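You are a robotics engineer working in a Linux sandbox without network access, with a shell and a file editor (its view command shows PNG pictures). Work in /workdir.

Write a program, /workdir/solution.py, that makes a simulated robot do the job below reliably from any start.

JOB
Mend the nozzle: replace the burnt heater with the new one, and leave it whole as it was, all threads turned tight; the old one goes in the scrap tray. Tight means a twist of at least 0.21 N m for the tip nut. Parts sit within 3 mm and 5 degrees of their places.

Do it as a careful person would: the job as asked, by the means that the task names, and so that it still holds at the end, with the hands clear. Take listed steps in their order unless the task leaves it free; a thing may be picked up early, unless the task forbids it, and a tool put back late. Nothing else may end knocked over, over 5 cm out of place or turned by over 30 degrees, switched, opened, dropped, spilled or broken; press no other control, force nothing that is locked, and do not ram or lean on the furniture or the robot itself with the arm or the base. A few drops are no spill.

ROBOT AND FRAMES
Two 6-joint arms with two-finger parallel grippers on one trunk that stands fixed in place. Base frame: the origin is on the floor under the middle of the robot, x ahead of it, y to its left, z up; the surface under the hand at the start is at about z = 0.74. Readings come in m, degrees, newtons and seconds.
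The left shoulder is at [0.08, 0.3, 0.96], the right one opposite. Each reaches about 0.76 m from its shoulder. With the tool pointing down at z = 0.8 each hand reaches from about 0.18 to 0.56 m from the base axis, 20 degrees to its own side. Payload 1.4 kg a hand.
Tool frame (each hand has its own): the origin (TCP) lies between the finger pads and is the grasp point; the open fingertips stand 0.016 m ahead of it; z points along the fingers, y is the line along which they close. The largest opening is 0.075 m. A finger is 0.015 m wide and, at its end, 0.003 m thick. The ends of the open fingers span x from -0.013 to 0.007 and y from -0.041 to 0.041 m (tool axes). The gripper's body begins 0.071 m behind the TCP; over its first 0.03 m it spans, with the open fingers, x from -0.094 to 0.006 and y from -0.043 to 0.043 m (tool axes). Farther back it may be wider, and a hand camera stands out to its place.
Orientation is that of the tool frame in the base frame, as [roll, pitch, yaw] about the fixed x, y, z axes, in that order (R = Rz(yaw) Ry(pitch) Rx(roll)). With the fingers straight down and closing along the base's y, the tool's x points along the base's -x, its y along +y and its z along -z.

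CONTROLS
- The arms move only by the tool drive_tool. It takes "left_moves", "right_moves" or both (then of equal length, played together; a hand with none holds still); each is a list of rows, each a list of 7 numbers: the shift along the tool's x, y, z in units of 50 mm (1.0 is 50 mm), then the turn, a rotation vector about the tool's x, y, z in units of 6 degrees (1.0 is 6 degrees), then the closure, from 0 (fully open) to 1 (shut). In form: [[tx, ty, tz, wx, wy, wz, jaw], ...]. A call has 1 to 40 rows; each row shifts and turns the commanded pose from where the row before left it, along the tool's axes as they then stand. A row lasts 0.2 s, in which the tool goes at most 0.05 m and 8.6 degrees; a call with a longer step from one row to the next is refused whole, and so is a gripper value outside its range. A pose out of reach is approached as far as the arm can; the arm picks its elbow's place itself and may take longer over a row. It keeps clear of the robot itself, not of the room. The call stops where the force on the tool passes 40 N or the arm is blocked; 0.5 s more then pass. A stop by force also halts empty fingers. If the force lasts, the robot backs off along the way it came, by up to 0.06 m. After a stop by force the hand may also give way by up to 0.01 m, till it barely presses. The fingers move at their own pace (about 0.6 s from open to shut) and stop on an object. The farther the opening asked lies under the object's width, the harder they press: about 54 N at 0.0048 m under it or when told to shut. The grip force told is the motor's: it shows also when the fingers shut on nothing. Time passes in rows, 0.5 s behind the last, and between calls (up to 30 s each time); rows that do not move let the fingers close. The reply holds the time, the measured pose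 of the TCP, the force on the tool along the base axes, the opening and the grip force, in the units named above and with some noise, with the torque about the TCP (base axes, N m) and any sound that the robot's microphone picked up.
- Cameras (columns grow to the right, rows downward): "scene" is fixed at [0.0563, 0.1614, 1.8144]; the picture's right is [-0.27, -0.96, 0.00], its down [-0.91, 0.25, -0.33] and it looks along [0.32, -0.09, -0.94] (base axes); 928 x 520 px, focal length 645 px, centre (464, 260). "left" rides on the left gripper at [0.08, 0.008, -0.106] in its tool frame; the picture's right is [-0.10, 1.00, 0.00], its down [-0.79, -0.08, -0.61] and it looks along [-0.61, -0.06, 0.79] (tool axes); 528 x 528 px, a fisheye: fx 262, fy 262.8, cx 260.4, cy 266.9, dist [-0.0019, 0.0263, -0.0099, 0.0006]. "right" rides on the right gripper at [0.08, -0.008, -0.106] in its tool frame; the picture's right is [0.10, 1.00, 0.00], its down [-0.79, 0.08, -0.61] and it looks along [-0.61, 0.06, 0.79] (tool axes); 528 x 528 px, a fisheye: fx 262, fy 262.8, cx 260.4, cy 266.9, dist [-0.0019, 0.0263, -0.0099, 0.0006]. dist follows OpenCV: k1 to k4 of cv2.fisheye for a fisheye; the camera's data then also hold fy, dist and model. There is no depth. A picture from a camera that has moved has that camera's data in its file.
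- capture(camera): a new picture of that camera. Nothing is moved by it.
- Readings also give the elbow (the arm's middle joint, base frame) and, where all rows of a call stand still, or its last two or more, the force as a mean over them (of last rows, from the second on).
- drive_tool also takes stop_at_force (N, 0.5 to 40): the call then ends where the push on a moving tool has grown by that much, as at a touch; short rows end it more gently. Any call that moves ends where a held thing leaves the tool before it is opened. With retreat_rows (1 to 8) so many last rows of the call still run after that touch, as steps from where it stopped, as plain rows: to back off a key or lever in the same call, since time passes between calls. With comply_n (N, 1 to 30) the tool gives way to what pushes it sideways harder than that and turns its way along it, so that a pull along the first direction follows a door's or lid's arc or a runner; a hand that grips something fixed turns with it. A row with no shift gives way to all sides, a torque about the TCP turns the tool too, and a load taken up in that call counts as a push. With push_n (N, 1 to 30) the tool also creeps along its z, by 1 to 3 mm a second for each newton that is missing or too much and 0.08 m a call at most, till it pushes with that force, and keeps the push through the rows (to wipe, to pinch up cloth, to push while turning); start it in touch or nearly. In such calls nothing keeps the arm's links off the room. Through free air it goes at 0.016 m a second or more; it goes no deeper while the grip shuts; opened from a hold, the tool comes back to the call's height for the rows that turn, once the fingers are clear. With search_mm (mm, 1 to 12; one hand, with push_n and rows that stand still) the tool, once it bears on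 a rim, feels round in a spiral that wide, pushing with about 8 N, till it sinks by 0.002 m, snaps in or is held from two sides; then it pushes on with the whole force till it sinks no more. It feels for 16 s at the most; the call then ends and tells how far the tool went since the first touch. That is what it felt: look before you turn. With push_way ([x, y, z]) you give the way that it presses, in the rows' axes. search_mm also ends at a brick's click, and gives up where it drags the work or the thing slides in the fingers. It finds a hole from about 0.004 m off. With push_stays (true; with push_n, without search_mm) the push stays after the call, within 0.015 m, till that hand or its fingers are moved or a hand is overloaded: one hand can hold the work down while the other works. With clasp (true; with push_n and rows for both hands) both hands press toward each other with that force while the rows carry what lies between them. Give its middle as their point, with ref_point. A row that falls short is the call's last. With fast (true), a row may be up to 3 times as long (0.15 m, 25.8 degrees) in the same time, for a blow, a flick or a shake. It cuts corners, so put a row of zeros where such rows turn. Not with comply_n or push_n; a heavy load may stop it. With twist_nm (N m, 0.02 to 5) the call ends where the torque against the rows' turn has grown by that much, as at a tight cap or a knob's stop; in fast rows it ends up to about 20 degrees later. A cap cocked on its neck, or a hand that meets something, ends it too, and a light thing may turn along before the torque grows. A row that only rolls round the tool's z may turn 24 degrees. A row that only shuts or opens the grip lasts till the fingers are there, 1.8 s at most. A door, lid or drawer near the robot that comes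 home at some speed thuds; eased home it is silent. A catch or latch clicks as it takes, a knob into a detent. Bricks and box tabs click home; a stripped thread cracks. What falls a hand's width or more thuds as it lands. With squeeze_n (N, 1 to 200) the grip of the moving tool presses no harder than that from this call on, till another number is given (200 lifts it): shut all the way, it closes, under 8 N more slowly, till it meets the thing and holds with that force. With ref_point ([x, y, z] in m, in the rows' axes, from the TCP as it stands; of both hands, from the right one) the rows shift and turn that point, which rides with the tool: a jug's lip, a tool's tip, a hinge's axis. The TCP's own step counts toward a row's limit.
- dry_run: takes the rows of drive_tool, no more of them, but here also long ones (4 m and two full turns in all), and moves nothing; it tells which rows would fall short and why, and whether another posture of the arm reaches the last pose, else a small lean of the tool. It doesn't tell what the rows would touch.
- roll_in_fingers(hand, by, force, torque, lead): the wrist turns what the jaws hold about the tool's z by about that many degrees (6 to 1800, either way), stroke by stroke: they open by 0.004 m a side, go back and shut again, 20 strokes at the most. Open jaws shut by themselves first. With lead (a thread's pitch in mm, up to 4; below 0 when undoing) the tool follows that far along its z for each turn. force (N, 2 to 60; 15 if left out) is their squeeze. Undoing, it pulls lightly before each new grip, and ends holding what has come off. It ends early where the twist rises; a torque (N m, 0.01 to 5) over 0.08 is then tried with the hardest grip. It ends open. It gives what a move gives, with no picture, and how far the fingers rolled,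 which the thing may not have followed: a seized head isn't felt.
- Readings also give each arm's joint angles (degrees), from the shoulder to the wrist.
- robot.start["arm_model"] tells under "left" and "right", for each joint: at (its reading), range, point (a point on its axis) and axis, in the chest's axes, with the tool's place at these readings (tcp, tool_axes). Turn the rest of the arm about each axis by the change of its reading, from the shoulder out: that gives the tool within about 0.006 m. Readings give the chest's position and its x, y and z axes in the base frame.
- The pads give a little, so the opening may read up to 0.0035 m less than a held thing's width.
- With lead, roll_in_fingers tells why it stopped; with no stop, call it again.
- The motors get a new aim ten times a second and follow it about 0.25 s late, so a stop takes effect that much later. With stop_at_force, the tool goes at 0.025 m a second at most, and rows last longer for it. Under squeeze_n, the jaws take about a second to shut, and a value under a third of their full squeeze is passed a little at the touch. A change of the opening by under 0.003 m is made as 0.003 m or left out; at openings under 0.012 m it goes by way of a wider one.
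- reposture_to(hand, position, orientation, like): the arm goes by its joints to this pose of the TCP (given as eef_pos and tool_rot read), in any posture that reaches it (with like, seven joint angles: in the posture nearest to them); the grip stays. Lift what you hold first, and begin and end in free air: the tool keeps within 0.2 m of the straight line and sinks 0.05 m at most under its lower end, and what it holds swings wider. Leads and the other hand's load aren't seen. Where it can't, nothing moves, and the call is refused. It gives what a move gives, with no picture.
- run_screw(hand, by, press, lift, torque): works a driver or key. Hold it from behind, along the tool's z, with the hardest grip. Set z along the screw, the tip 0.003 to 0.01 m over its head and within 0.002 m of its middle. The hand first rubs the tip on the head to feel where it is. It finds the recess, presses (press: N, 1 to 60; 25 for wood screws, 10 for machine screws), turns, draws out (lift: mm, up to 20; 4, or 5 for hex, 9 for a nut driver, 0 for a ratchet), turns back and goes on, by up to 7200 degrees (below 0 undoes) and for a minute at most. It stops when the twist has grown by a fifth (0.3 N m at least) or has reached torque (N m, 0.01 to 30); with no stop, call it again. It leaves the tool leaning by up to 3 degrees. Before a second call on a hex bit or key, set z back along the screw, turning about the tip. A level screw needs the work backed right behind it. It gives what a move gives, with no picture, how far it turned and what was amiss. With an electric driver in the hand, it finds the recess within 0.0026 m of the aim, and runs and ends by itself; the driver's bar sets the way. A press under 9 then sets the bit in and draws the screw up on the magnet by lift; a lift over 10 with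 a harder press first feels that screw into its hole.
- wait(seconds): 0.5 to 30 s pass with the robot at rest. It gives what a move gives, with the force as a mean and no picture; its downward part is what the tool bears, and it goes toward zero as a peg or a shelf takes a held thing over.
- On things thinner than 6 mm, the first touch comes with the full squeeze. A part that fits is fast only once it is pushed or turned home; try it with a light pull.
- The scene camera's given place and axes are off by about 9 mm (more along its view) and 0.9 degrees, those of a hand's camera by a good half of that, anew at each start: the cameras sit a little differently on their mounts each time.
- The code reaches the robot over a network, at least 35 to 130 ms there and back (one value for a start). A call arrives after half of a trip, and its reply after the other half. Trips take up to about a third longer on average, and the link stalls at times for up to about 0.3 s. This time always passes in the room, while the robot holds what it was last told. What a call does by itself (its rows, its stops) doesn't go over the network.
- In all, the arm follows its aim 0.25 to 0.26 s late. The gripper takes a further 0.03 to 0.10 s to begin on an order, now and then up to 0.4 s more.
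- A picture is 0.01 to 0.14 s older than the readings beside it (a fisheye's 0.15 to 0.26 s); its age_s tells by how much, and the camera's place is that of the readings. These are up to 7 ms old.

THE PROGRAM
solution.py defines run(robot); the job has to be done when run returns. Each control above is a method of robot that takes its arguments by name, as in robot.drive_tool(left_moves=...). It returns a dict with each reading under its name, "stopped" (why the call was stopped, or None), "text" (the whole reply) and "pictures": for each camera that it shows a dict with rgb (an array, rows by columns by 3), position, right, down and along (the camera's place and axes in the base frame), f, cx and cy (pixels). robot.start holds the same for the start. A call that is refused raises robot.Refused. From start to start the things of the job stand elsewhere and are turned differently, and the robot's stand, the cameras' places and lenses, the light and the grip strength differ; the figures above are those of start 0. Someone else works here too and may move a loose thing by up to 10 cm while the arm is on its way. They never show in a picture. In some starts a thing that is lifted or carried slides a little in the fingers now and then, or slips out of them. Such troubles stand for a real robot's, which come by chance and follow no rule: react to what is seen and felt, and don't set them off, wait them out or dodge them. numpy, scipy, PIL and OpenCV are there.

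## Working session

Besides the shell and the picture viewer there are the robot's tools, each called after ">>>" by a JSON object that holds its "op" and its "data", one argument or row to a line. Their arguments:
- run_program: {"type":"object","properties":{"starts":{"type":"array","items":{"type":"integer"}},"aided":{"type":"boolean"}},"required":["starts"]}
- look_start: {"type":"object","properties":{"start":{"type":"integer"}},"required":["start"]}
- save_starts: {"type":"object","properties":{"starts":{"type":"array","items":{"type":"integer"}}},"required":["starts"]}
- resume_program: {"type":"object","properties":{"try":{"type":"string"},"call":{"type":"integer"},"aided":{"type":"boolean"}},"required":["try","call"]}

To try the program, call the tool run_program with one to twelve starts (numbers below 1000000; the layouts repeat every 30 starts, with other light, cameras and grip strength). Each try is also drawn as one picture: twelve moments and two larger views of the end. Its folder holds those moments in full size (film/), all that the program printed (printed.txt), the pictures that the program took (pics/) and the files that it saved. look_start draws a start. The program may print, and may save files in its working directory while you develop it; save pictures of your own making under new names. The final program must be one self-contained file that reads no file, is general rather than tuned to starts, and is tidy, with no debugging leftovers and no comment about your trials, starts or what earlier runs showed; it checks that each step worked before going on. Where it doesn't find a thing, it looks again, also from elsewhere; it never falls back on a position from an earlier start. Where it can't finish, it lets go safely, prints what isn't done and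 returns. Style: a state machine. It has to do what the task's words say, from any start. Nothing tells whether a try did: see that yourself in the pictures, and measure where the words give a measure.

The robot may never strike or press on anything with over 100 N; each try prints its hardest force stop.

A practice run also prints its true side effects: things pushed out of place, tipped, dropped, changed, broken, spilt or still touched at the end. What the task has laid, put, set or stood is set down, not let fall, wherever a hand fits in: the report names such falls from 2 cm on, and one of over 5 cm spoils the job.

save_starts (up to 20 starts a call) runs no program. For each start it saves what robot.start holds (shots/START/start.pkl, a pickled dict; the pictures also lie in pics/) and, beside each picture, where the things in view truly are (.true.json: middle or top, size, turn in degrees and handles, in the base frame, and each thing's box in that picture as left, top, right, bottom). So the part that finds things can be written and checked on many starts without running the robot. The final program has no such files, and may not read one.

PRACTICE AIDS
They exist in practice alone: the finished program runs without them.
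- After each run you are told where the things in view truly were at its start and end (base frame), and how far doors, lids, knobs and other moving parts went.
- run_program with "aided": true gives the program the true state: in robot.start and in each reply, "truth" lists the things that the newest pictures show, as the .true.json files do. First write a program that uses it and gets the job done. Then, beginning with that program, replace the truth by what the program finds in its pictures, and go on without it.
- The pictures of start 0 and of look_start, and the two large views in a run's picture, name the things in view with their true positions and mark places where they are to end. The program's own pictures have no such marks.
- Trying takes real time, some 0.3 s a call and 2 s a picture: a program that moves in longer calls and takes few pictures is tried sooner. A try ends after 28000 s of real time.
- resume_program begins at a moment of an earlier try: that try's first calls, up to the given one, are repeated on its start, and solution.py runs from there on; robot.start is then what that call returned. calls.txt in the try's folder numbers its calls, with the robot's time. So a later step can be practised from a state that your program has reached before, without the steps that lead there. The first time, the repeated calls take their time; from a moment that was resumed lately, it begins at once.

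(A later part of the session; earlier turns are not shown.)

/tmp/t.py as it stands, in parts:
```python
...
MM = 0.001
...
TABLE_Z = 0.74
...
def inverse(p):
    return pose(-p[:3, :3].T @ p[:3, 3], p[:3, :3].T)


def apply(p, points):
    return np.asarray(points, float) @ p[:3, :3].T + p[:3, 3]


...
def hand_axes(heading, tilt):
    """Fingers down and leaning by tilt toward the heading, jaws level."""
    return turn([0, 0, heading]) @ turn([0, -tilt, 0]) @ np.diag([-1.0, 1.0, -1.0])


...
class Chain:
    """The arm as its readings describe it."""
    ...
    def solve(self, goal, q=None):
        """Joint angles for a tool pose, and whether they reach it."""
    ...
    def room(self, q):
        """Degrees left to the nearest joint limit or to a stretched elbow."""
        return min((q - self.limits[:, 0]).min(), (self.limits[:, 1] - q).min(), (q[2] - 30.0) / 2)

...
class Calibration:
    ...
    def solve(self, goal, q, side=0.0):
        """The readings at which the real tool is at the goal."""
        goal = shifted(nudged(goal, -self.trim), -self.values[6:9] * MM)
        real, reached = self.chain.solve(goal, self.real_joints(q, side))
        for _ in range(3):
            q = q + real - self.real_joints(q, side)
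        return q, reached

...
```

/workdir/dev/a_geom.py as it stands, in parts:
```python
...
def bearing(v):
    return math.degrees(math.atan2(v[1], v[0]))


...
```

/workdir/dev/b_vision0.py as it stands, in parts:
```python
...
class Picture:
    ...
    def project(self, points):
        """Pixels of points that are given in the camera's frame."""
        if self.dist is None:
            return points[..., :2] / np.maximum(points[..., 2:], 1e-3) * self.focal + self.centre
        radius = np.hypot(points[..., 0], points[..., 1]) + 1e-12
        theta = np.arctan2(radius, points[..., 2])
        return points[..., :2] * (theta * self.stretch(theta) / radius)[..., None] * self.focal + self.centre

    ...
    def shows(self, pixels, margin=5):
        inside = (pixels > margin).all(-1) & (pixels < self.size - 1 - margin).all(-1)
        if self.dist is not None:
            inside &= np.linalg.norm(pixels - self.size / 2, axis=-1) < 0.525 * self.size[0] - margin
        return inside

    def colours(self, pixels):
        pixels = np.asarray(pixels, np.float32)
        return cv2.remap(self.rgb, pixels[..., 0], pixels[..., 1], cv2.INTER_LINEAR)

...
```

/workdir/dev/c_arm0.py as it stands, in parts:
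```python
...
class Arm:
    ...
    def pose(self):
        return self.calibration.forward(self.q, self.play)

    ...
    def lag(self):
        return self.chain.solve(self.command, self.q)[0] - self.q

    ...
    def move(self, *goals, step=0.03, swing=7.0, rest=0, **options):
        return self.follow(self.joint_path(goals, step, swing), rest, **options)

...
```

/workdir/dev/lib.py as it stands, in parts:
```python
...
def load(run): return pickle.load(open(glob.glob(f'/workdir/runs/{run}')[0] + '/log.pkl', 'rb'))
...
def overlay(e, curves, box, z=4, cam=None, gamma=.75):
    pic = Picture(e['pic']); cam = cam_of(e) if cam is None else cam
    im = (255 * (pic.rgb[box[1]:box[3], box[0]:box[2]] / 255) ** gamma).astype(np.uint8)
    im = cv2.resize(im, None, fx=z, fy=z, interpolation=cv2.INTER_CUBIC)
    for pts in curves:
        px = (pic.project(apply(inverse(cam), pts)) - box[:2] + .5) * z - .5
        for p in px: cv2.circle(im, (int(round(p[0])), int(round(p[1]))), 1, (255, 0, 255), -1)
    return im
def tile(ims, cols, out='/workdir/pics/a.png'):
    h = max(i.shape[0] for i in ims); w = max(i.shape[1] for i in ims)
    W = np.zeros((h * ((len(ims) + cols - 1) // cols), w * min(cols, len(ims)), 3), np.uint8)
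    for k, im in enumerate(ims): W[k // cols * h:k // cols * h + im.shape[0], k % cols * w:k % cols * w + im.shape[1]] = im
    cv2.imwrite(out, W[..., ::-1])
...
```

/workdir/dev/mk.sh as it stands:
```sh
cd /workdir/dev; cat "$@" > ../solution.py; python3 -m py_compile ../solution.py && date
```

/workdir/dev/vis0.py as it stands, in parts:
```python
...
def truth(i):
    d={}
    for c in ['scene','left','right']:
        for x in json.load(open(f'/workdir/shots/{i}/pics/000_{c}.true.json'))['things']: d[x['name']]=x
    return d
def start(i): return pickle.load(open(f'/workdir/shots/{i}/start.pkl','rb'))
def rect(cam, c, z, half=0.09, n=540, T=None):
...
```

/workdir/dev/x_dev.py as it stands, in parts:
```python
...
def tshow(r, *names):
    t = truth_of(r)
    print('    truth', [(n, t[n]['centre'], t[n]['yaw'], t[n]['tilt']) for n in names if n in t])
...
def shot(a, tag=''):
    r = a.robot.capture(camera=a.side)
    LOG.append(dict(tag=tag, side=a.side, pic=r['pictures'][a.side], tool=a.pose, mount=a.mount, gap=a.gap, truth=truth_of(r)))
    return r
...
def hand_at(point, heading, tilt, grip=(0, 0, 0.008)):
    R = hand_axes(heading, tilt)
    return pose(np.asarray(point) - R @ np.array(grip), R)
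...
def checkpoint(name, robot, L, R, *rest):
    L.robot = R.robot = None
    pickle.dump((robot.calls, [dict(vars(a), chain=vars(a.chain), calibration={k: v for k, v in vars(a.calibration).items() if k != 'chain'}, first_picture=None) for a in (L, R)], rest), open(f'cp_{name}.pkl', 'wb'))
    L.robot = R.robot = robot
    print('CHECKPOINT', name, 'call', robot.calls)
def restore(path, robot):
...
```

>>> {"op": "resume_program", "data": {
  "try": "010_start0",
  "call": 119,
  "aided": true
}}

```text
start 0: the program ran to its end; ended at 489 s after 135 calls; force stops 0; side effects: hn nut is still touched; picture: runs/011_start0/film.png
truly, at the start (base frame, m): new heater middle [0.28, -0.023, 0.768], turned -23.0 degrees; shield tube middle [0.48, 0.1, 0.823], turned -90.0 degrees; insulating ring middle [0.48, 0.1, 0.853], turned -90.0 degrees; tip nut middle [0.48, 0.1, 0.865], turned -90.0 degrees; tip cap middle [0.48, 0.1, 0.881], turned -90.0 degrees; burnt heater middle [0.48, 0.1, 0.817], turned -90.0 degrees; scrap top [0.5, -0.18, 0.744], turned -90.0 degrees; scrap tray middle [0.5, -0.18, 0.754], turned -90.0 degrees; core middle [0.249, 0.08, 0.764], turned -78.0 degrees; leaflet middle [0.758, 0.129, 0.873], turned -99.0 degrees
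truly, at the end (base frame, m): new heater middle [0.28, -0.023, 0.768], turned -23.0 degrees; shield tube middle [0.48, 0.1, 0.823], turned -94.0 degrees; insulating ring middle [0.48, 0.1, 0.853], turned -96.0 degrees; tip nut middle [0.48, 0.1, 0.865], turned -5.0 degrees; tip cap middle [0.371, 0.263, 0.748], turned -68.0 degrees; burnt heater middle [0.48, 0.1, 0.817], turned -92.0 degrees; scrap top [0.5, -0.18, 0.744], turned -90.0 degrees; scrap tray middle [0.5, -0.18, 0.754], turned -90.0 degrees; core middle [0.249, 0.08, 0.764], turned -78.0 degrees; leaflet middle [0.758, 0.129, 0.873], turned -99.0 degrees
th [('tip nut', [0.48, 0.1, 0.865], 8.0, 0)]
hd 34.0 t=472.2 p=[480.9 100.4 876.4] miss=[ 2.6  1.5  0.2  0.1 -0.7  1.8] lag=[ 0.5  0.7  0.7 -0.6 -1.2 -2. ] F=[0.7 0.5 3.9] M=[-0.06 -0.09  0.24] gap=0.028 g=53.5  
    truth [('tip nut', [0.48, 0.1, 0.865], 7.0, 0)]
hd 32.5 t=474.0 p=[481.1 100.2 876.8] miss=[ 2.9  1.3  0.5  0.1 -0.7  2. ] lag=[ 0.4 -0.5  0.9 -0.8 -1.3 -2.2] F=[-0.2  0.1  0.6] M=[-0.17 -0.21  0.28] gap=0.028 g=53.9  
    truth [('tip nut', [0.48, 0.1, 0.865], 5.0, 0)]
hd 31.0 t=475.6 p=[481.  100.2 876.9] miss=[ 2.8  1.3  0.7  0.1 -0.8  2.3] lag=[ 0.4 -0.7  0.8 -0.7 -1.4 -2.5] F=[ 1.6 -1.  -0.4] M=[ 0.04 -0.11  0.32] gap=0.028 g=54.1  
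    truth [('tip nut', [0.48, 0.1, 0.865], 4.0, 0)]
hd 29.5 t=477.2 p=[481.1 100.1 876.8] miss=[ 2.9  1.1  0.6  0.1 -0.7  2.2] lag=[ 0.4 -0.6  0.9 -0.8 -1.3 -2.4] F=[ 1.5 -0.6  1.4] M=[-0.08 -0.23  0.3 ] gap=0.028 g=54.2  
    truth [('tip nut', [0.48, 0.1, 0.865], 3.0, 0)]
hd 28.0 t=478.8 p=[481.2 100.  876.9] miss=[ 3.   1.   0.7  0.1 -0.8  2.3] lag=[ 0.4 -0.8  0.9 -0.7 -1.4 -2.6] F=[ 2.6 -0.8  0.6] M=[-0.08 -0.21  0.37] gap=0.028 g=53.6  
    truth [('tip nut', [0.48, 0.1, 0.865], 1.0, 0)]
hd 26.5 t=480.4 p=[481.2 100.  876.9] miss=[ 3.   1.   0.7 -0.  -1.   2.7] lag=[ 0.4 -0.5  0.5 -0.4 -1.5 -2.9] F=[ 3.  -1.3  0.7] M=[0.02 0.   0.38] gap=0.028 g=54.0  
    truth [('tip nut', [0.48, 0.1, 0.865], 0.0, 0)]
hd 25.0 t=482.0 p=[481.3  99.9 876.4] miss=[ 3.1  0.8  0.1  0.2 -0.8  2.9] lag=[ 0.3  0.7  1.  -0.8 -1.6 -3.2] F=[-1.7  0.8  1.7] M=[-0.07 -0.19  0.44] gap=0.028 g=54.0  
    truth [('tip nut', [0.48, 0.1, 0.865], -1.0, 0)]
hd 23.5 t=483.6 p=[481.1  99.6 876.8] miss=[ 3.   0.4  0.6 -0.2 -1.2  2.7] lag=[ 0.3 -0.3  0.   0.1 -1.4 -3. ] F=[ 2.4 -2.   0.9] M=[ 0.19 -0.03  0.48] gap=0.028 g=54.0  
    truth [('tip nut', [0.48, 0.1, 0.865], -2.0, 0)]
hd 22.0 t=485.3 p=[481.1  99.5 876.5] miss=[ 3.   0.3  0.3 -0.1 -0.9  3.3] lag=[ 0.2  0.9 -0.4  0.5 -1.5 -3.5] F=[-2.3  1.2  0.1] M=[-0.1  -0.26  0.49] gap=0.0281 g=53.7  
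    truth [('tip nut', [0.48, 0.1, 0.865], -3.0, 0)]
hd 20.5 t=486.9 p=[481.   99.1 876.7] miss=[ 2.9 -0.1  0.4 -0.3 -1.   3.3] lag=[ 0.2 -0.1  0.3 -0.2 -1.4 -3.6] F=[ 1.5 -1.7  0.9] M=[ 0.16 -0.11  0.52] gap=0.0281 g=53.6  
    truth [('tip nut', [0.48, 0.1, 0.865], -4.0, 0)]
hd 19.0 t=488.5 p=[481.   99.  876.4] miss=[ 2.9 -0.3  0.1 -0.3 -1.   3.7] lag=[ 0.2  1.  -0.2  0.1 -1.5 -4. ] F=[-1.4  0.1  1. ] M=[ 0.04 -0.19  0.56] gap=0.0281 g=53.5  
    truth [('tip nut', [0.48, 0.1, 0.865], -5.0, 0)]
```

```bash
cd /workdir; sed -e 's/ gap=.*//' runs/011_start0/printed.txt | paste - - | sed -e 's/truth \[(.tip nut., //' | cut -c1-230 | head -30
```

```text
over t=253.9 p=[480.5  98.5 887.2] miss=[ 1.6  0.3  2.  -0.1  0.2  0.1] lag=[ 0.4 -1.4  1.3 -0.8  0.8  0.4] F=[ 0.  -0.7  0.3] M=[0.01 0.05 0.04]	down t=255.2 p=[480.4  98.2 887.1] miss=[ 1.4  0.   1.8 -0.2 -0.1 -0. ] lag=[ 0.2 -1
  locate  step=[-1.2  0.2 -0.6  0.2  0.   0.1] hits=270 share=0.89	    [0.482, 0.101, 0.878], 31.0, 2)]
turn0 t=259.7 p=[477.6 101.6 881.6] miss=[-1.4 -0.2 -3.6  1.5  0.5 -0.4] lag=[-0.3 -0.2  0.9 -1.  -1.7 -0.2] F=[-5.8 -0.4 -1.4] M=[ 0.32 -0.71  0.03]	    [0.48, 0.1, 0.873], -90.0, 0)]
turn1 t=270.7 p=[478.1  99.9 882.7] miss=[-0.9 -1.8 -1.5  0.4 -0.4 -0.3] lag=[-0.5  1.  -0.7  0.7 -1.2 -0.4] F=[-2.6 -1.2  0.1] M=[ 0.33 -0.13  0.01]	    [0.48, 0.1, 0.873], 150.0, 0)]
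turn2 t=281.6 p=[478.8 100.  883.5] miss=[-0.2 -1.8 -0.7  0.7  0.1 -0.6] lag=[-0.5  0.2  0.9 -0.7 -1.1 -0. ] F=[-4.5 -0.7 -0.3] M=[ 0.34 -0.5   0.04]	    [0.48, 0.1, 0.872], 30.0, 0)]
turn3 t=292.6 p=[478.5  99.9 883.4] miss=[-0.4 -1.9  0.2  0.4 -0.3 -0.2] lag=[-0.4  0.8 -0.   0.2 -1.1 -0.5] F=[-1.8 -0.9  0.1] M=[ 0.3  -0.17  0.03]	    [0.48, 0.1, 0.872], -90.0, 0)]
turn4 t=304.1 p=[478.1 100.4 883.8] miss=[-0.8 -1.4  0.6  0.4 -0.4 -0.2] lag=[-0.4  1.  -0.4  0.3 -1.2 -0.5] F=[-0.7 -0.9 -0.5] M=[ 0.18 -0.03  0.06]	    [0.48, 0.1, 0.871], 150.0, 0)]
turn5 t=315.0 p=[478.9 100.3 881. ] miss=[-0.1 -1.5 -1.2  0.5 -0.5 -0.5] lag=[-0.5  0.9 -0.5  0.6 -1.2 -0.1] F=[-2.  -1.   0.6] M=[ 0.27 -0.45  0.04]	    [0.48, 0.1, 0.871], 29.0, 0)]
turn6 t=325.9 p=[478.1  99.6 881.6] miss=[-0.9 -2.2 -0.6  0.2 -0.3 -0.3] lag=[-0.3  1.  -0.6  0.6 -0.9 -0.4] F=[-1.1 -0.5  0.9] M=[0.17 0.02 0.  ]	    [0.48, 0.1, 0.87], -90.0, 0)]
turn7 t=336.6 p=[479.4  99.5 881. ] miss=[ 0.5 -2.3 -0.2  0.2 -0.3 -0.6] lag=[-0.4  0.6  0.2  0.2 -0.9 -0.1] F=[-4.6  0.   0.2] M=[ 0.27 -0.35  0.05]	    [0.48, 0.1, 0.87], 150.0, 0)]
turn8 t=347.6 p=[478.   99.6 881.2] miss=[-1.  -2.2 -0.   0.4 -0.3 -0.3] lag=[-0.3  0.9 -0.3  0.3 -1.1 -0.4] F=[-1.  -0.3  0.2] M=[ 0.13 -0.38  0.05]	    [0.48, 0.1, 0.869], 30.0, 0)]
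turn9 t=359.0 p=[478.4  99.  880.2] miss=[-0.5 -2.7  0.   0.1 -0.4 -0.7] lag=[-0.4  0.9 -0.4  0.5 -0.8 -0.1] F=[-1.9  0.   1.9] M=[ 0.13 -0.19  0.07]	    [0.48, 0.1, 0.869], -90.0, 0)]
turn10 t=369.9 p=[478.5  98.8 878.8] miss=[-0.5 -3.  -1.4  0.1 -0.3 -0.6] lag=[-0.3  0.8 -0.5  0.7 -0.7 -0.2] F=[-5.1  1.2  0.2] M=[ 0.05 -0.49  0.04]	    [0.48, 0.1, 0.868], 150.0, 0)]
turn11 t=381.3 p=[478.4  99.2 880.1] miss=[-0.5 -2.6  0.9  0.1 -0.4 -0.3] lag=[-0.3  1.  -0.2  0.3 -0.9 -0.4] F=[-1.2  1.   0.7] M=[ 0.05 -0.08  0.01]	    [0.48, 0.1, 0.868], 30.0, 0)]
turn12 t=392.8 p=[478.7  99.  878.7] miss=[-0.3 -2.8 -0.5 -0.  -0.3 -0.4] lag=[-0.4  0.9 -0.4  0.6 -0.7 -0.3] F=[-4.8  1.3 -0.1] M=[ 0.09 -0.26  0.06]	    [0.48, 0.1, 0.867], -90.0, 0)]
turn13 t=403.6 p=[480.3  99.2 877.5] miss=[ 1.3 -2.5 -0.7 -0.4 -0.5 -0.3] lag=[-0.2  0.9 -0.5  1.  -0.4 -0.3] F=[-4.1  0.4  0.2] M=[ 0.08 -0.4   0.05]	    [0.48, 0.1, 0.867], 150.0, 0)]
turn14 t=414.6 p=[478.4 100.2 877.6] miss=[-0.6 -1.6 -0.6  0.7 -0.4 -0.4] lag=[-0.4  0.8 -0.3  0.3 -1.4 -0.3] F=[-2.7  1.  -0.4] M=[ 0.09 -0.39  0.03]	    [0.48, 0.1, 0.866], 30.0, 0)]
turn15 t=425.4 p=[478.  100.  877.5] miss=[-0.9 -1.8  0.3  0.1 -0.5 -0.5] lag=[-0.2  1.3 -1.   0.8 -0.8 -0.1] F=[-1.6  0.1  1.4] M=[0.16 0.11 0.04]	    [0.48, 0.1, 0.866], -90.0, 0)]
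turn16 t=437.1 p=[479.2  99.  877.1] miss=[ 0.2 -2.8 -0.2  0.  -0.4 -0.3] lag=[-0.2  0.9 -0.3  0.6 -0.8 -0.4] F=[-0.6 -1.1  3. ] M=[0.13 0.04 0.03]	    [0.48, 0.1, 0.865], 150.0, 0)]
turn17 t=457.0 p=[478.9  98.8 874.9] miss=[-0.  -3.  -1.3  0.1 -0.2 -0.1] lag=[-0.7  0.6 -0.3  0.7 -0.9 -0.6] F=[-2.  -1.1 -0.2] M=[ 0.2  -0.26  0.12]	    [0.48, 0.1, 0.865], 30.0, 0)]
turn18 t=465.8 p=[481.  100.5 877.2] miss=[  2.1  -1.3   1.   -0.3  -0.5 101.6] lag=[ 0.5 -0.9  1.3 -1.1 -1.1 -1.8] F=[1.6 0.7 0.3] M=[-0.31 -0.35  0.17]	    [0.48, 0.1, 0.865], 12.0, 0)]
CHECKPOINT snug call 226	hd 38.5 t=467.4 p=[480.9 100.4 877. ] miss=[ 2.6  1.7  0.8  0.2 -0.4  1.6] lag=[ 0.5 -1.   1.3 -1.1 -1.1 -1.7] F=[ 2.3 -0.3  0.2] M=[-0.09 -0.19  0.14]
    [0.48, 0.1, 0.865], 11.0, 0)]	hd 37.0 t=469.0 p=[481.1 100.4 877.1] miss=[ 2.7  1.6  0.8  0.2 -0.5  1.6] lag=[ 0.5 -1.1  1.4 -1.2 -1.2 -1.8] F=[ 2.3 -0.5  1.8] M=[-0.15 -0.17  0.17]
    [0.48, 0.1, 0.865], 9.0, 0)]	hd 35.5 t=470.6 p=[481.1 100.3 877.2] miss=[ 2.7  1.5  1.   0.  -0.8  1.5] lag=[ 0.5 -0.5  0.5 -0.4 -1.2 -1.7] F=[ 4.2 -2.   2. ] M=[0.18 0.11 0.23]
    [0.48, 0.1, 0.865], 8.0, 0)]	hd 34.0 t=472.2 p=[480.9 100.4 876.4] miss=[ 2.6  1.5  0.2  0.1 -0.7  1.8] lag=[ 0.5  0.7  0.7 -0.6 -1.2 -2. ] F=[0.7 0.5 3.9] M=[-0.06 -0.09  0.24]
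    [0.48, 0.1, 0.865], 7.0, 0)]	hd 32.5 t=474.0 p=[481.1 100.2 876.8] miss=[ 2.9  1.3  0.5  0.1 -0.7  2. ] lag=[ 0.4 -0.5  0.9 -0.8 -1.3 -2.2] F=[-0.2  0.1  0.6] M=[-0.17 -0.21  0.28]
    [0.48, 0.1, 0.865], 5.0, 0)]	hd 31.0 t=475.6 p=[481.  100.2 876.9] miss=[ 2.8  1.3  0.7  0.1 -0.8  2.3] lag=[ 0.4 -0.7  0.8 -0.7 -1.4 -2.5] F=[ 1.6 -1.  -0.4] M=[ 0.04 -0.11  0.32]
    [0.48, 0.1, 0.865], 4.0, 0)]	hd 29.5 t=477.2 p=[481.1 100.1 876.8] miss=[ 2.9  1.1  0.6  0.1 -0.7  2.2] lag=[ 0.4 -0.6  0.9 -0.8 -1.3 -2.4] F=[ 1.5 -0.6  1.4] M=[-0.08 -0.23  0.3 ]
    [0.48, 0.1, 0.865], 3.0, 0)]	hd 28.0 t=478.8 p=[481.2 100.  876.9] miss=[ 3.   1.   0.7  0.1 -0.8  2.3] lag=[ 0.4 -0.8  0.9 -0.7 -1.4 -2.6] F=[ 2.6 -0.8  0.6] M=[-0.08 -0.21  0.37]
    [0.48, 0.1, 0.865], 1.0, 0)]	hd 26.5 t=480.4 p=[481.2 100.  876.9] miss=[ 3.   1.   0.7 -0.  -1.   2.7] lag=[ 0.4 -0.5  0.5 -0.4 -1.5 -2.9] F=[ 3.  -1.3  0.7] M=[0.02 0.   0.38]
```

```bash
cd /workdir/dev; cat > e8.py <<'EOF'
def body(robot):
    L, R, N, n, h, z, hd = restore('011_start0/cp_snug.pkl', robot)
    at = lambda hd, z, t=15: hand_at(n + [0, 0, z], hd, t)
    hd -= 12
    for k in range(20):
        hd -= 4
        L.move(at(hd, z - 0.001), rest=3); r = L.reply
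        print(hd, L.lag[5].round(1), L.torque[2], L.gap, [l for l in r['text'].split('\n') if 'heard' in l], r['stopped'], bearing(-L.pose[:3,0]).__round__(1))
    tshow(shot(L), 'tip nut')
EOF
sh mk.sh a_geom.py b_vision0.py c_arm0.py x_dev.py e8.py; sed -n 224,228p ../runs/011_start0/calls.txt
```

```text
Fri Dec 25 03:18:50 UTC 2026
224 464.6 s drive_tool
225 465.8 s drive_tool
226 465.9 s capture
227 467.4 s drive_tool
228 467.6 s capture
```

>>> {"op": "resume_program", "data": {
  "try": "011_start0",
  "call": 226,
  "aided": true
}}

```text
start 0: the program ran to its end; ended at 498 s after 21 calls; force stops 0; side effects: hn nut is still touched; picture: runs/012_start0/film.png
truly, at the start (base frame, m): new heater middle [0.28, -0.023, 0.768], turned -23.0 degrees; shield tube middle [0.48, 0.1, 0.823], turned -90.0 degrees; insulating ring middle [0.48, 0.1, 0.853], turned -90.0 degrees; tip nut middle [0.48, 0.1, 0.865], turned -90.0 degrees; tip cap middle [0.48, 0.1, 0.881], turned -90.0 degrees; burnt heater middle [0.48, 0.1, 0.817], turned -90.0 degrees; scrap top [0.5, -0.18, 0.744], turned -90.0 degrees; scrap tray middle [0.5, -0.18, 0.754], turned -90.0 degrees; core middle [0.249, 0.08, 0.764], turned -78.0 degrees; leaflet middle [0.758, 0.129, 0.873], turned -99.0 degrees
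truly, at the end (base frame, m): new heater middle [0.28, -0.023, 0.768], turned -23.0 degrees; shield tube middle [0.48, 0.1, 0.823], turned -93.0 degrees; insulating ring middle [0.48, 0.1, 0.853], turned -94.0 degrees; tip nut middle [0.48, 0.1, 0.865], turned -12.0 degrees; tip cap middle [0.371, 0.263, 0.748], turned -68.0 degrees; burnt heater middle [0.48, 0.1, 0.817], turned -92.0 degrees; scrap top [0.5, -0.18, 0.744], turned -90.0 degrees; scrap tray middle [0.5, -0.18, 0.754], turned -90.0 degrees; leaflet middle [0.758, 0.129, 0.873], turned -99.0 degrees; core middle [0.249, 0.08, 0.764], turned -78.0 degrees
24 -3.2 0.41 0.028 [] None 27.2
20 -3.9 0.54 0.0281 [] None 23.8
16 -4.4 0.64 0.0282 [] None 20.4
12 -5.2 0.75 0.0283 [] None 17.2
8 -5.2 0.78 0.0286 [] None 13.2
4 -4.9 0.75 0.029 [] None 8.9
0 -4.6 0.67 0.0293 [] None 4.5
-4 -4.9 0.75 0.0294 [] None 0.9
-8 0.0 0.01 0.0 [] stopped in row 5 (left hand): the held thing left the tool; the commanded pose is now the measured one -7.1
-12 0.2 0.01 0.0 [] None -12.3
-16 0.1 0.05 0.0 [] None -16.2
-20 0.1 0.05 0.0 [] None -20.3
-24 0.1 0.03 0.0 [] None -24.5
-28 0.2 0.05 0.0 [] None -28.6
-32 0.1 0.04 0.0 [] None -32.6
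-36 0.1 0.0 0.0 [] None -36.6
-40 0.2 0.01 0.0 [] None -40.9
-44 -0.1 0.0 0.0 [] None -44.6
-48 0.4 0.01 0.0 [] None -49.3
-52 0.2 0.01 0.0 [] None -53.1
    truth [('tip nut', [0.48, 0.1, 0.865], -12.0, 0)]
```

```bash
cd /workdir
cd dev; cat > t1.py <<'EOF'
from lib import *
ims=[]
for i in range(30):
    im=cv2.imread(f'/workdir/shots/{i}/pics/000_scene.png')[...,::-1]
    im=cv2.resize(im,None,fx=.28,fy=.28,interpolation=cv2.INTER_AREA).copy(); cv2.putText(im,str(i),(3,14),0,.5,(255,255,0),1); ims.append(im)
tile(ims,5)
import json
for i in range(30):
    s=pickle.load(open(f'/workdir/shots/{i}/start.pkl','rb'))
    T={}
    for c in ('scene','left','right'):
        d=json.load(open(f'/workdir/shots/{i}/pics/000_{c}.true.json'))
        d=d if isinstance(d,list) else d.get('things',d)
        for t in d: T[t['name']]=t
    g=lambda n:(T[n]['centre'][:2] if n in T and 'centre' in T[n] else None)
    print(i,'N',g('tip cap'),'H',g('new heater'),'T',g('scrap tray'),T['scrap tray']['yaw'],'L',g('leaflet'),T['leaflet']['yaw'])
EOF
python3 t1.py
```

```text
0 N [0.48, 0.1] H [0.28, -0.023] T [0.5, -0.18] -90.0 L [0.758, 0.129] -99.0
1 N [0.48, 0.05] H [0.588, 0.097] T [0.479, -0.153] 106.0 L [0.79, 0.117] -71.0
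2 N [0.48, 0.05] H [0.557, -0.076] T [0.5, -0.23] -90.0 L [0.697, 0.001] -87.0
3 N [0.48, 0.1] H [0.646, -0.066] T [0.5, -0.18] -90.0 L [0.675, 0.215] -93.0Traceback (most recent call last):
  File "/workdir/dev/t1.py", line 16, in <module>
    print(i,'N',g('tip cap'),'H',g('new heater'),'T',g('scrap tray'),T['scrap tray']['yaw'],'L',g('leaflet'),T['leaflet']['yaw'])
                                                                                                             ~^^^^^^^^^^^
KeyError: 'leaflet'
```

View /workdir/pics/a.png

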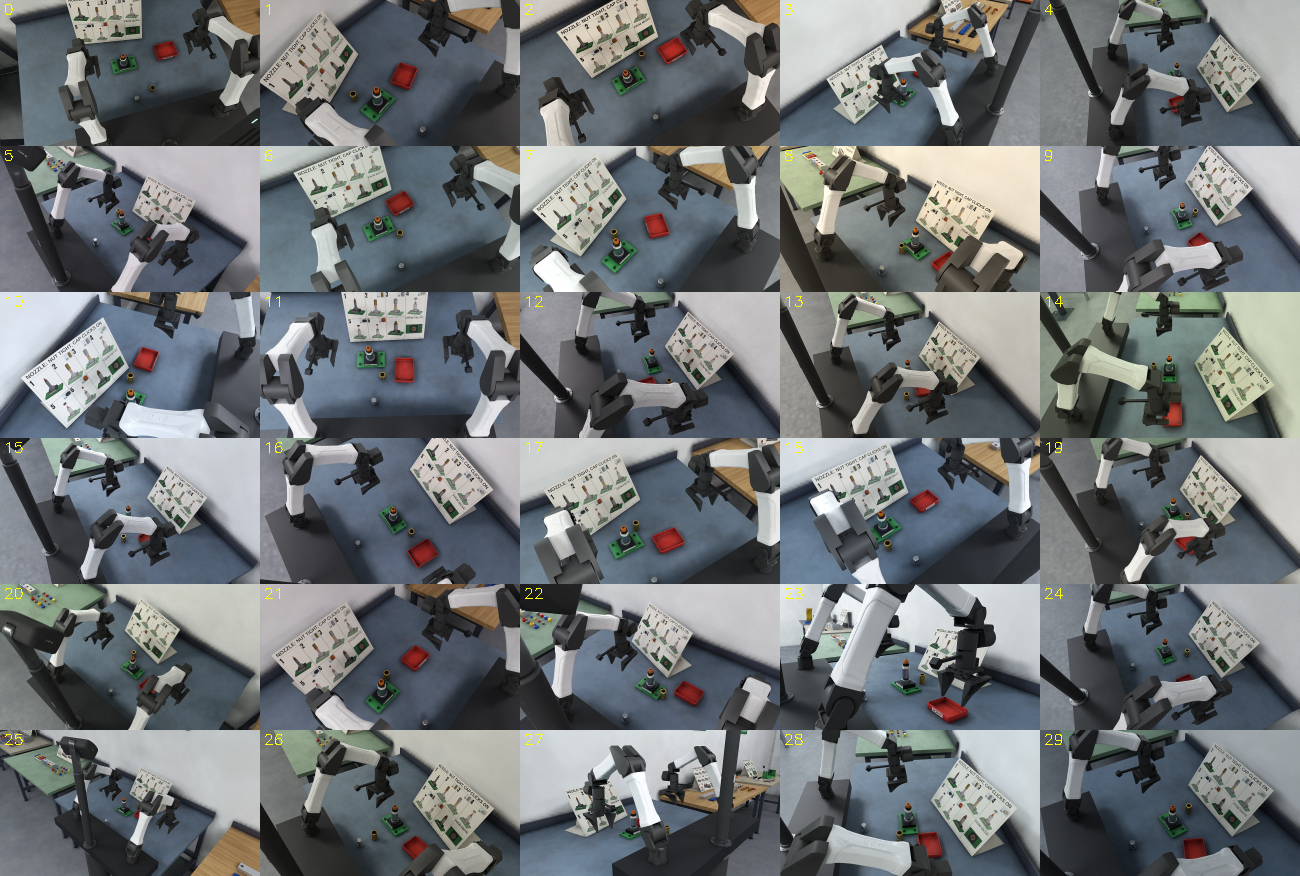

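```bash
cd /workdir/dev; cat >> lib.py <<'EOF'
import json
def layout(i):
    T={}
    for c in ('scene','left','right'):
        d=json.load(open(f'/workdir/shots/{i}/pics/000_{c}.true.json'))
        d=d if isinstance(d,list) else d.get('things',d)
        for t in d: T[t['name']]=t
    return T
def start_of(i): return pickle.load(open(f'/workdir/shots/{i}/start.pkl','rb'))
EOF
cat > t1.py <<'EOF'
from lib import *
for i in range(30):
    T=layout(i)
    g=lambda n:(T[n]['centre'][:2] if n in T and 'centre' in T[n] else None)
    d=np.array(g('new heater'))-g('tip cap') if g('new heater') else None
    print(i,'N',g('tip cap')[1],'H',g('new heater'),None if d is None else (d*1e3).round(),'T',g('scrap tray'),T.get('scrap tray',{}).get('yaw'),'L',g('leaflet'),T.get('leaflet',{}).get('yaw'))
log=load('010_start0')
ims=[]
for i in (21,27,47):
    e=log[i]; l=log[i-1]
    T=l['tool']
    def box(x0,x1,y0,y1,z0,z1):
        c=[np.array([x,y,z])*MM for x in (x0,x1) for y in (y0,y1) for z in (z0,z1)]
        return np.vstack([a+np.outer(np.linspace(0,1,12),b-a) for a in c for b in c if (np.abs(a-b)>0).sum()==1])
    ims.append(overlay(e,[apply(T,box(-94,6,-43,43,-101,-71))],(130,200,400,430),z=2.3))
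tile(ims[:2],2)
EOF
python3 t1.py
```

```text
0 N 0.1 H [0.28, -0.023] [-200. -123.] T [0.5, -0.18] -90.0 L [0.758, 0.129] -99.0
1 N 0.05 H [0.588, 0.097] [108.  47.] T [0.479, -0.153] 106.0 L [0.79, 0.117] -71.0
2 N 0.05 H [0.557, -0.076] [  77. -126.] T [0.5, -0.23] -90.0 L [0.697, 0.001] -87.0
3 N 0.1 H [0.646, -0.066] [ 166. -166.] T [0.5, -0.18] -90.0 L [0.675, 0.215] -93.0
4 N 0.1 H [0.35, 0.079] [-130.  -21.] T [0.45, -0.123] 9.0 L None None
5 N 0.2 H [0.537, 0.319] [ 57. 119.] T [0.512, 0.014] 22.0 L [0.755, 0.088] -87.0
6 N 0.1 H [0.399, 0.016] [-81. -84.] T [0.565, -0.064] -84.0 L [0.751, 0.153] -87.0
7 N 0.05 H [0.574, -0.01] [ 94. -60.] T [0.456, -0.197] 146.0 L None None
8 N 0.15 H [0.407, 0.176] [-73.  26.] T [0.529, -0.044] -3.0 L [0.731, 0.116] -94.0
9 N 0.1 H [0.568, 0.092] [88. -8.] T [0.514, -0.117] 108.0 L [0.737, 0.191] -85.0
10 N 0.1 H [0.533, -0.028] [  53. -128.] T [0.5, -0.18] -90.0 L [0.727, 0.07] -108.0
11 N 0.1 H [0.375, 0.037] [-105.  -63.] T [0.411, -0.078] 177.0 L [0.696, 0.012] -88.0
12 N 0.15 H [0.529, -0.037] [  49. -187.] T [0.405, -0.031] -85.0 L [0.752, 0.092] -83.0
13 N 0.1 H [0.4, -0.076] [ -80. -176.] T [0.538, -0.054] 166.0 L [0.75, 0.056] -86.0
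14 N 0.05 H [0.381, 0.079] [-99.  29.] T [0.5, -0.23] -90.0 L None None
15 N 0.1 H [0.377, -0.042] [-103. -142.] T [0.541, -0.103] 11.0 L None None
16 N 0.1 H [0.514, -0.023] [  34. -123.] T [0.504, -0.142] -2.0 L None None
17 N 0.1 H [0.545, 0.012] [ 65. -88.] T [0.395, -0.087] 85.0 L [0.757, 0.121] -74.0
18 N 0.1 H [0.382, 0.139] [-98.  39.] T [0.5, -0.18] -90.0 L [0.694, 0.062] -86.0
19 N 0.1 H [0.546, 0.021] [ 66. -79.] T [0.463, -0.149] 112.0 L [0.729, 0.08] -87.0
20 N 0.05 H [0.576, 0.125] [96. 75.] T [0.458, -0.128] -6.0 L [0.777, 0.132] -102.0
21 N 0.05 H [0.535, -0.039] [ 55. -89.] T [0.5, -0.23] -90.0 L None None
22 N 0.15 H [0.469, 0.06] [-11. -90.] T [0.567, -0.042] 88.0 L [0.762, 0.278] -110.0
23 N 0.1 H [0.58, 0.097] [100.  -3.] T [0.5, -0.18] -90.0 L [0.804, 0.111] -89.0
24 N 0.15 H [0.611, 0.083] [131. -67.] T [0.5, -0.13] -90.0 L None None
25 N 0.2 H [0.608, 0.128] [128. -72.] T [0.546, 0.021] 96.0 L [0.795, 0.15] -97.0
26 N 0.2 H [0.334, 0.174] [-146.  -26.] T [0.481, -0.011] 97.0 L [0.749, 0.073] -98.0
27 N 0.05 H [0.325, -0.081] [-155. -131.] T [0.546, -0.096] 112.0 L [0.789, 0.102] -75.0
28 N 0.15 H [0.426, 0.052] [-54. -98.] T [0.565, -0.006] 89.0 L [0.787, 0.144] -74.0
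29 N 0.1 H [0.599, 0.131] [119.  31.] T [0.489, -0.096] 65.0 L None None
```

View /workdir/pics/a.png

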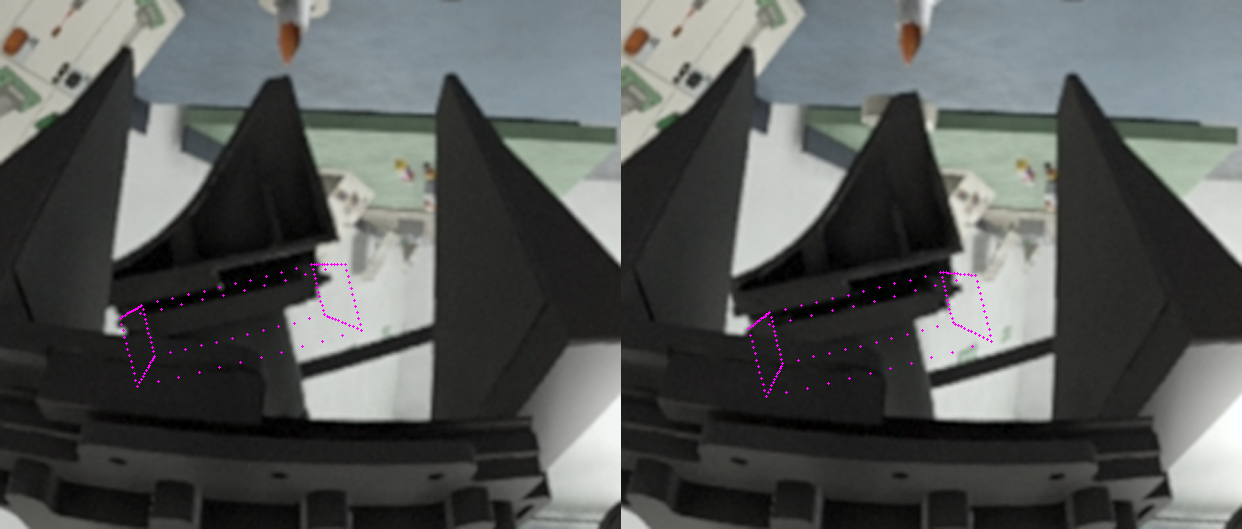

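```bash
cd /workdir/dev; cat > t1.py <<'EOF'
from lib import *
import time
s=start_of(0); ch=Chain(s,'left'); print(ch.limits.T, ch.points, ch.axes, ch.tool)
def hand_at(point, heading, tilt, grip=(0, 0, 0.008)):
    R = hand_axes(heading, tilt); return pose(np.asarray(point) - R @ np.array(grip), R)
t0=time.time();cnt=0
for z in (0.01,0.042,0.10,0.14,0.21,0.24):
  print('z',z)
  for tilt in (0,10,15,20,25,30,40):
    row=[]
    for dh in (0,30,60):
        ok=[]; q=None
        for r in np.arange(.2,.8,.01):
            q,k=ch.solve(hand_at([.06+r,.3,.74+z],dh,tilt),q); cnt+=1
            if k and ch.room(q)>2: ok.append(r)
            if not k: q=None
        row.append(f'{min(ok):.2f}-{max(ok):.2f}' if ok else '   none  ')
    print('  tilt',tilt,row)
print((time.time()-t0)/cnt)
EOF
python3 t1.py
```

```text
[[-148.  -88.    2.  -88.    2. -118.]
 [ 173.  118.  175.   88.  178.  118.]] [[0.06   0.3    0.9191]
 [0.08   0.2999 0.96  ]
 [0.1979 0.2991 1.1962]
 [0.4405 0.2977 1.1272]
 [0.4797 0.2974 1.053 ]
 [0.4401 0.298  1.0179]] [[ 0.      0.     -1.    ]
 [ 0.0061  1.      0.    ]
 [ 0.0061  1.      0.    ]
 [ 0.0061  1.      0.    ]
 [ 1.     -0.0061 -0.0033]
 [ 0.0033 -0.0092  1.    ]] [[-0.9999  0.0125 -0.0033  0.3957]
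 [ 0.0125  0.9999  0.0092  0.2998]
 [ 0.0034  0.0092 -1.      0.887 ]
 [ 0.      0.      0.      1.    ]]
z 0.01
  tilt 0 ['0.20-0.48', '0.20-0.48', '0.20-0.50']
  tilt 10 ['0.20-0.52', '0.20-0.52', '0.20-0.52']
  tilt 15 ['0.20-0.54', '0.20-0.54', '0.20-0.53']
  tilt 20 ['0.20-0.57', '0.20-0.56', '0.20-0.54']
  tilt 25 ['0.20-0.59', '0.20-0.58', '0.20-0.55']
  tilt 30 ['0.20-0.61', '0.20-0.60', '0.20-0.56']
  tilt 40 ['0.24-0.65', '0.22-0.63', '0.20-0.58']
z 0.042
  tilt 0 ['0.20-0.47', '0.20-0.48', '0.20-0.49']
  tilt 10 ['0.20-0.52', '0.20-0.52', '0.20-0.52']
  tilt 15 ['0.20-0.54', '0.20-0.54', '0.20-0.53']
  tilt 20 ['0.20-0.56', '0.20-0.56', '0.20-0.54']
  tilt 25 ['0.20-0.58', '0.20-0.57', '0.20-0.55']
  tilt 30 ['0.20-0.61', '0.20-0.59', '0.20-0.56']
  tilt 40 ['0.24-0.65', '0.20-0.63', '0.20-0.58']
z 0.1
  tilt 0 ['0.20-0.46', '0.20-0.47', '0.20-0.48']
  tilt 10 ['0.20-0.51', '0.20-0.51', '0.20-0.51']
  tilt 15 ['0.20-0.53', '0.20-0.52', '0.20-0.52']
  tilt 20 ['0.20-0.55', '0.20-0.54', '0.20-0.53']
  tilt 25 ['0.20-0.57', '0.20-0.56', '0.20-0.54']
  tilt 30 ['0.20-0.60', '0.20-0.58', '0.20-0.55']
  tilt 40 ['0.20-0.64', '0.20-0.62', '0.20-0.57']
z 0.14
  tilt 0 ['0.20-0.45', '0.20-0.46', '0.20-0.47']
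  tilt 10 ['0.20-0.49', '0.20-0.49', '0.20-0.49']
  tilt 15 ['0.20-0.52', '0.20-0.51', '0.20-0.50']
  tilt 20 ['0.20-0.54', '0.20-0.53', '0.20-0.51']
  tilt 25 ['0.20-0.56', '0.20-0.55', '0.20-0.53']
  tilt 30 ['0.20-0.58', '0.20-0.57', '0.20-0.54']
  tilt 40 ['0.20-0.63', '0.20-0.61', '0.20-0.56']
z 0.21
  tilt 0 ['0.20-0.40', '0.20-0.40', '0.20-0.42']
  tilt 10 ['0.20-0.46', '0.20-0.46', '0.20-0.45']
  tilt 15 ['0.20-0.48', '0.20-0.48', '0.20-0.47']
  tilt 20 ['0.20-0.51', '0.20-0.50', '0.20-0.48']
  tilt 25 ['0.20-0.53', '0.20-0.52', '0.20-0.49']
  tilt 30 ['0.20-0.56', '0.20-0.54', '0.20-0.51']
  tilt 40 ['0.20-0.60', '0.20-0.59', '0.20-0.53']
z 0.24
  tilt 0 ['0.20-0.36', '0.20-0.36', '0.20-0.38']
  tilt 10 ['0.20-0.44', '0.20-0.43', '0.20-0.42']
  tilt 15 ['0.20-0.47', '0.20-0.46', '0.20-0.44']
  tilt 20 ['0.20-0.49', '0.20-0.48', '0.20-0.46']
  tilt 25 ['0.20-0.51', '0.20-0.50', '0.20-0.48']
  tilt 30 ['0.20-0.54', '0.20-0.53', '0.20-0.49']
  tilt 40 ['0.20-0.59', '0.20-0.57', '0.20-0.51']
0.003104040407433412
```

```bash
cd /workdir/dev; cat > t2.py <<'EOF'
from lib import *
# colour statistics, relative to the table
def tones(pic, cam):
    g = np.stack(np.meshgrid(np.arange(.25,.6,.01), np.arange(-.3,.45,.01), [TABLE_Z]), -1).reshape(-1,3)
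    px = pic.project(apply(inverse(cam), g)); px = px[pic.shows(px)]
    t = np.median(pic.colours(px[None])[0], 0)
    l = np.log((cv2.GaussianBlur(pic.rgb,(0,0),1) + 8) / (t + 8))
    return np.stack([l.mean(2), l[...,0]-l[...,2], l[...,1]-(l[...,0]+l[...,2])/2], 2), t
ims=[]
for i in (0,14,25,8):
    pic = Picture(start_of(i)['pictures']['left']); T,t = tones(pic, pic.pose); print(i,t)
    ims += [pic.rgb.astype(np.uint8)[:330:,:][::2,::2]] + [cv2.applyColorMap(np.clip(128+T[...,k]*s,0,255).astype(np.uint8), cv2.COLORMAP_TURBO)[:330:2,::2,::-1] for k,s in ((0,128),(1,256),(2,400))]
tile(ims,4)
EOF
python3 t2.py
```

```text
0 [76.9395 83.0054 87.7275]
14 [ 96.4062 111.1641 119.4844]
25 [76.5488 83.9868 94.3652]
8 [124.9727 138.9688 146.625 ]
```

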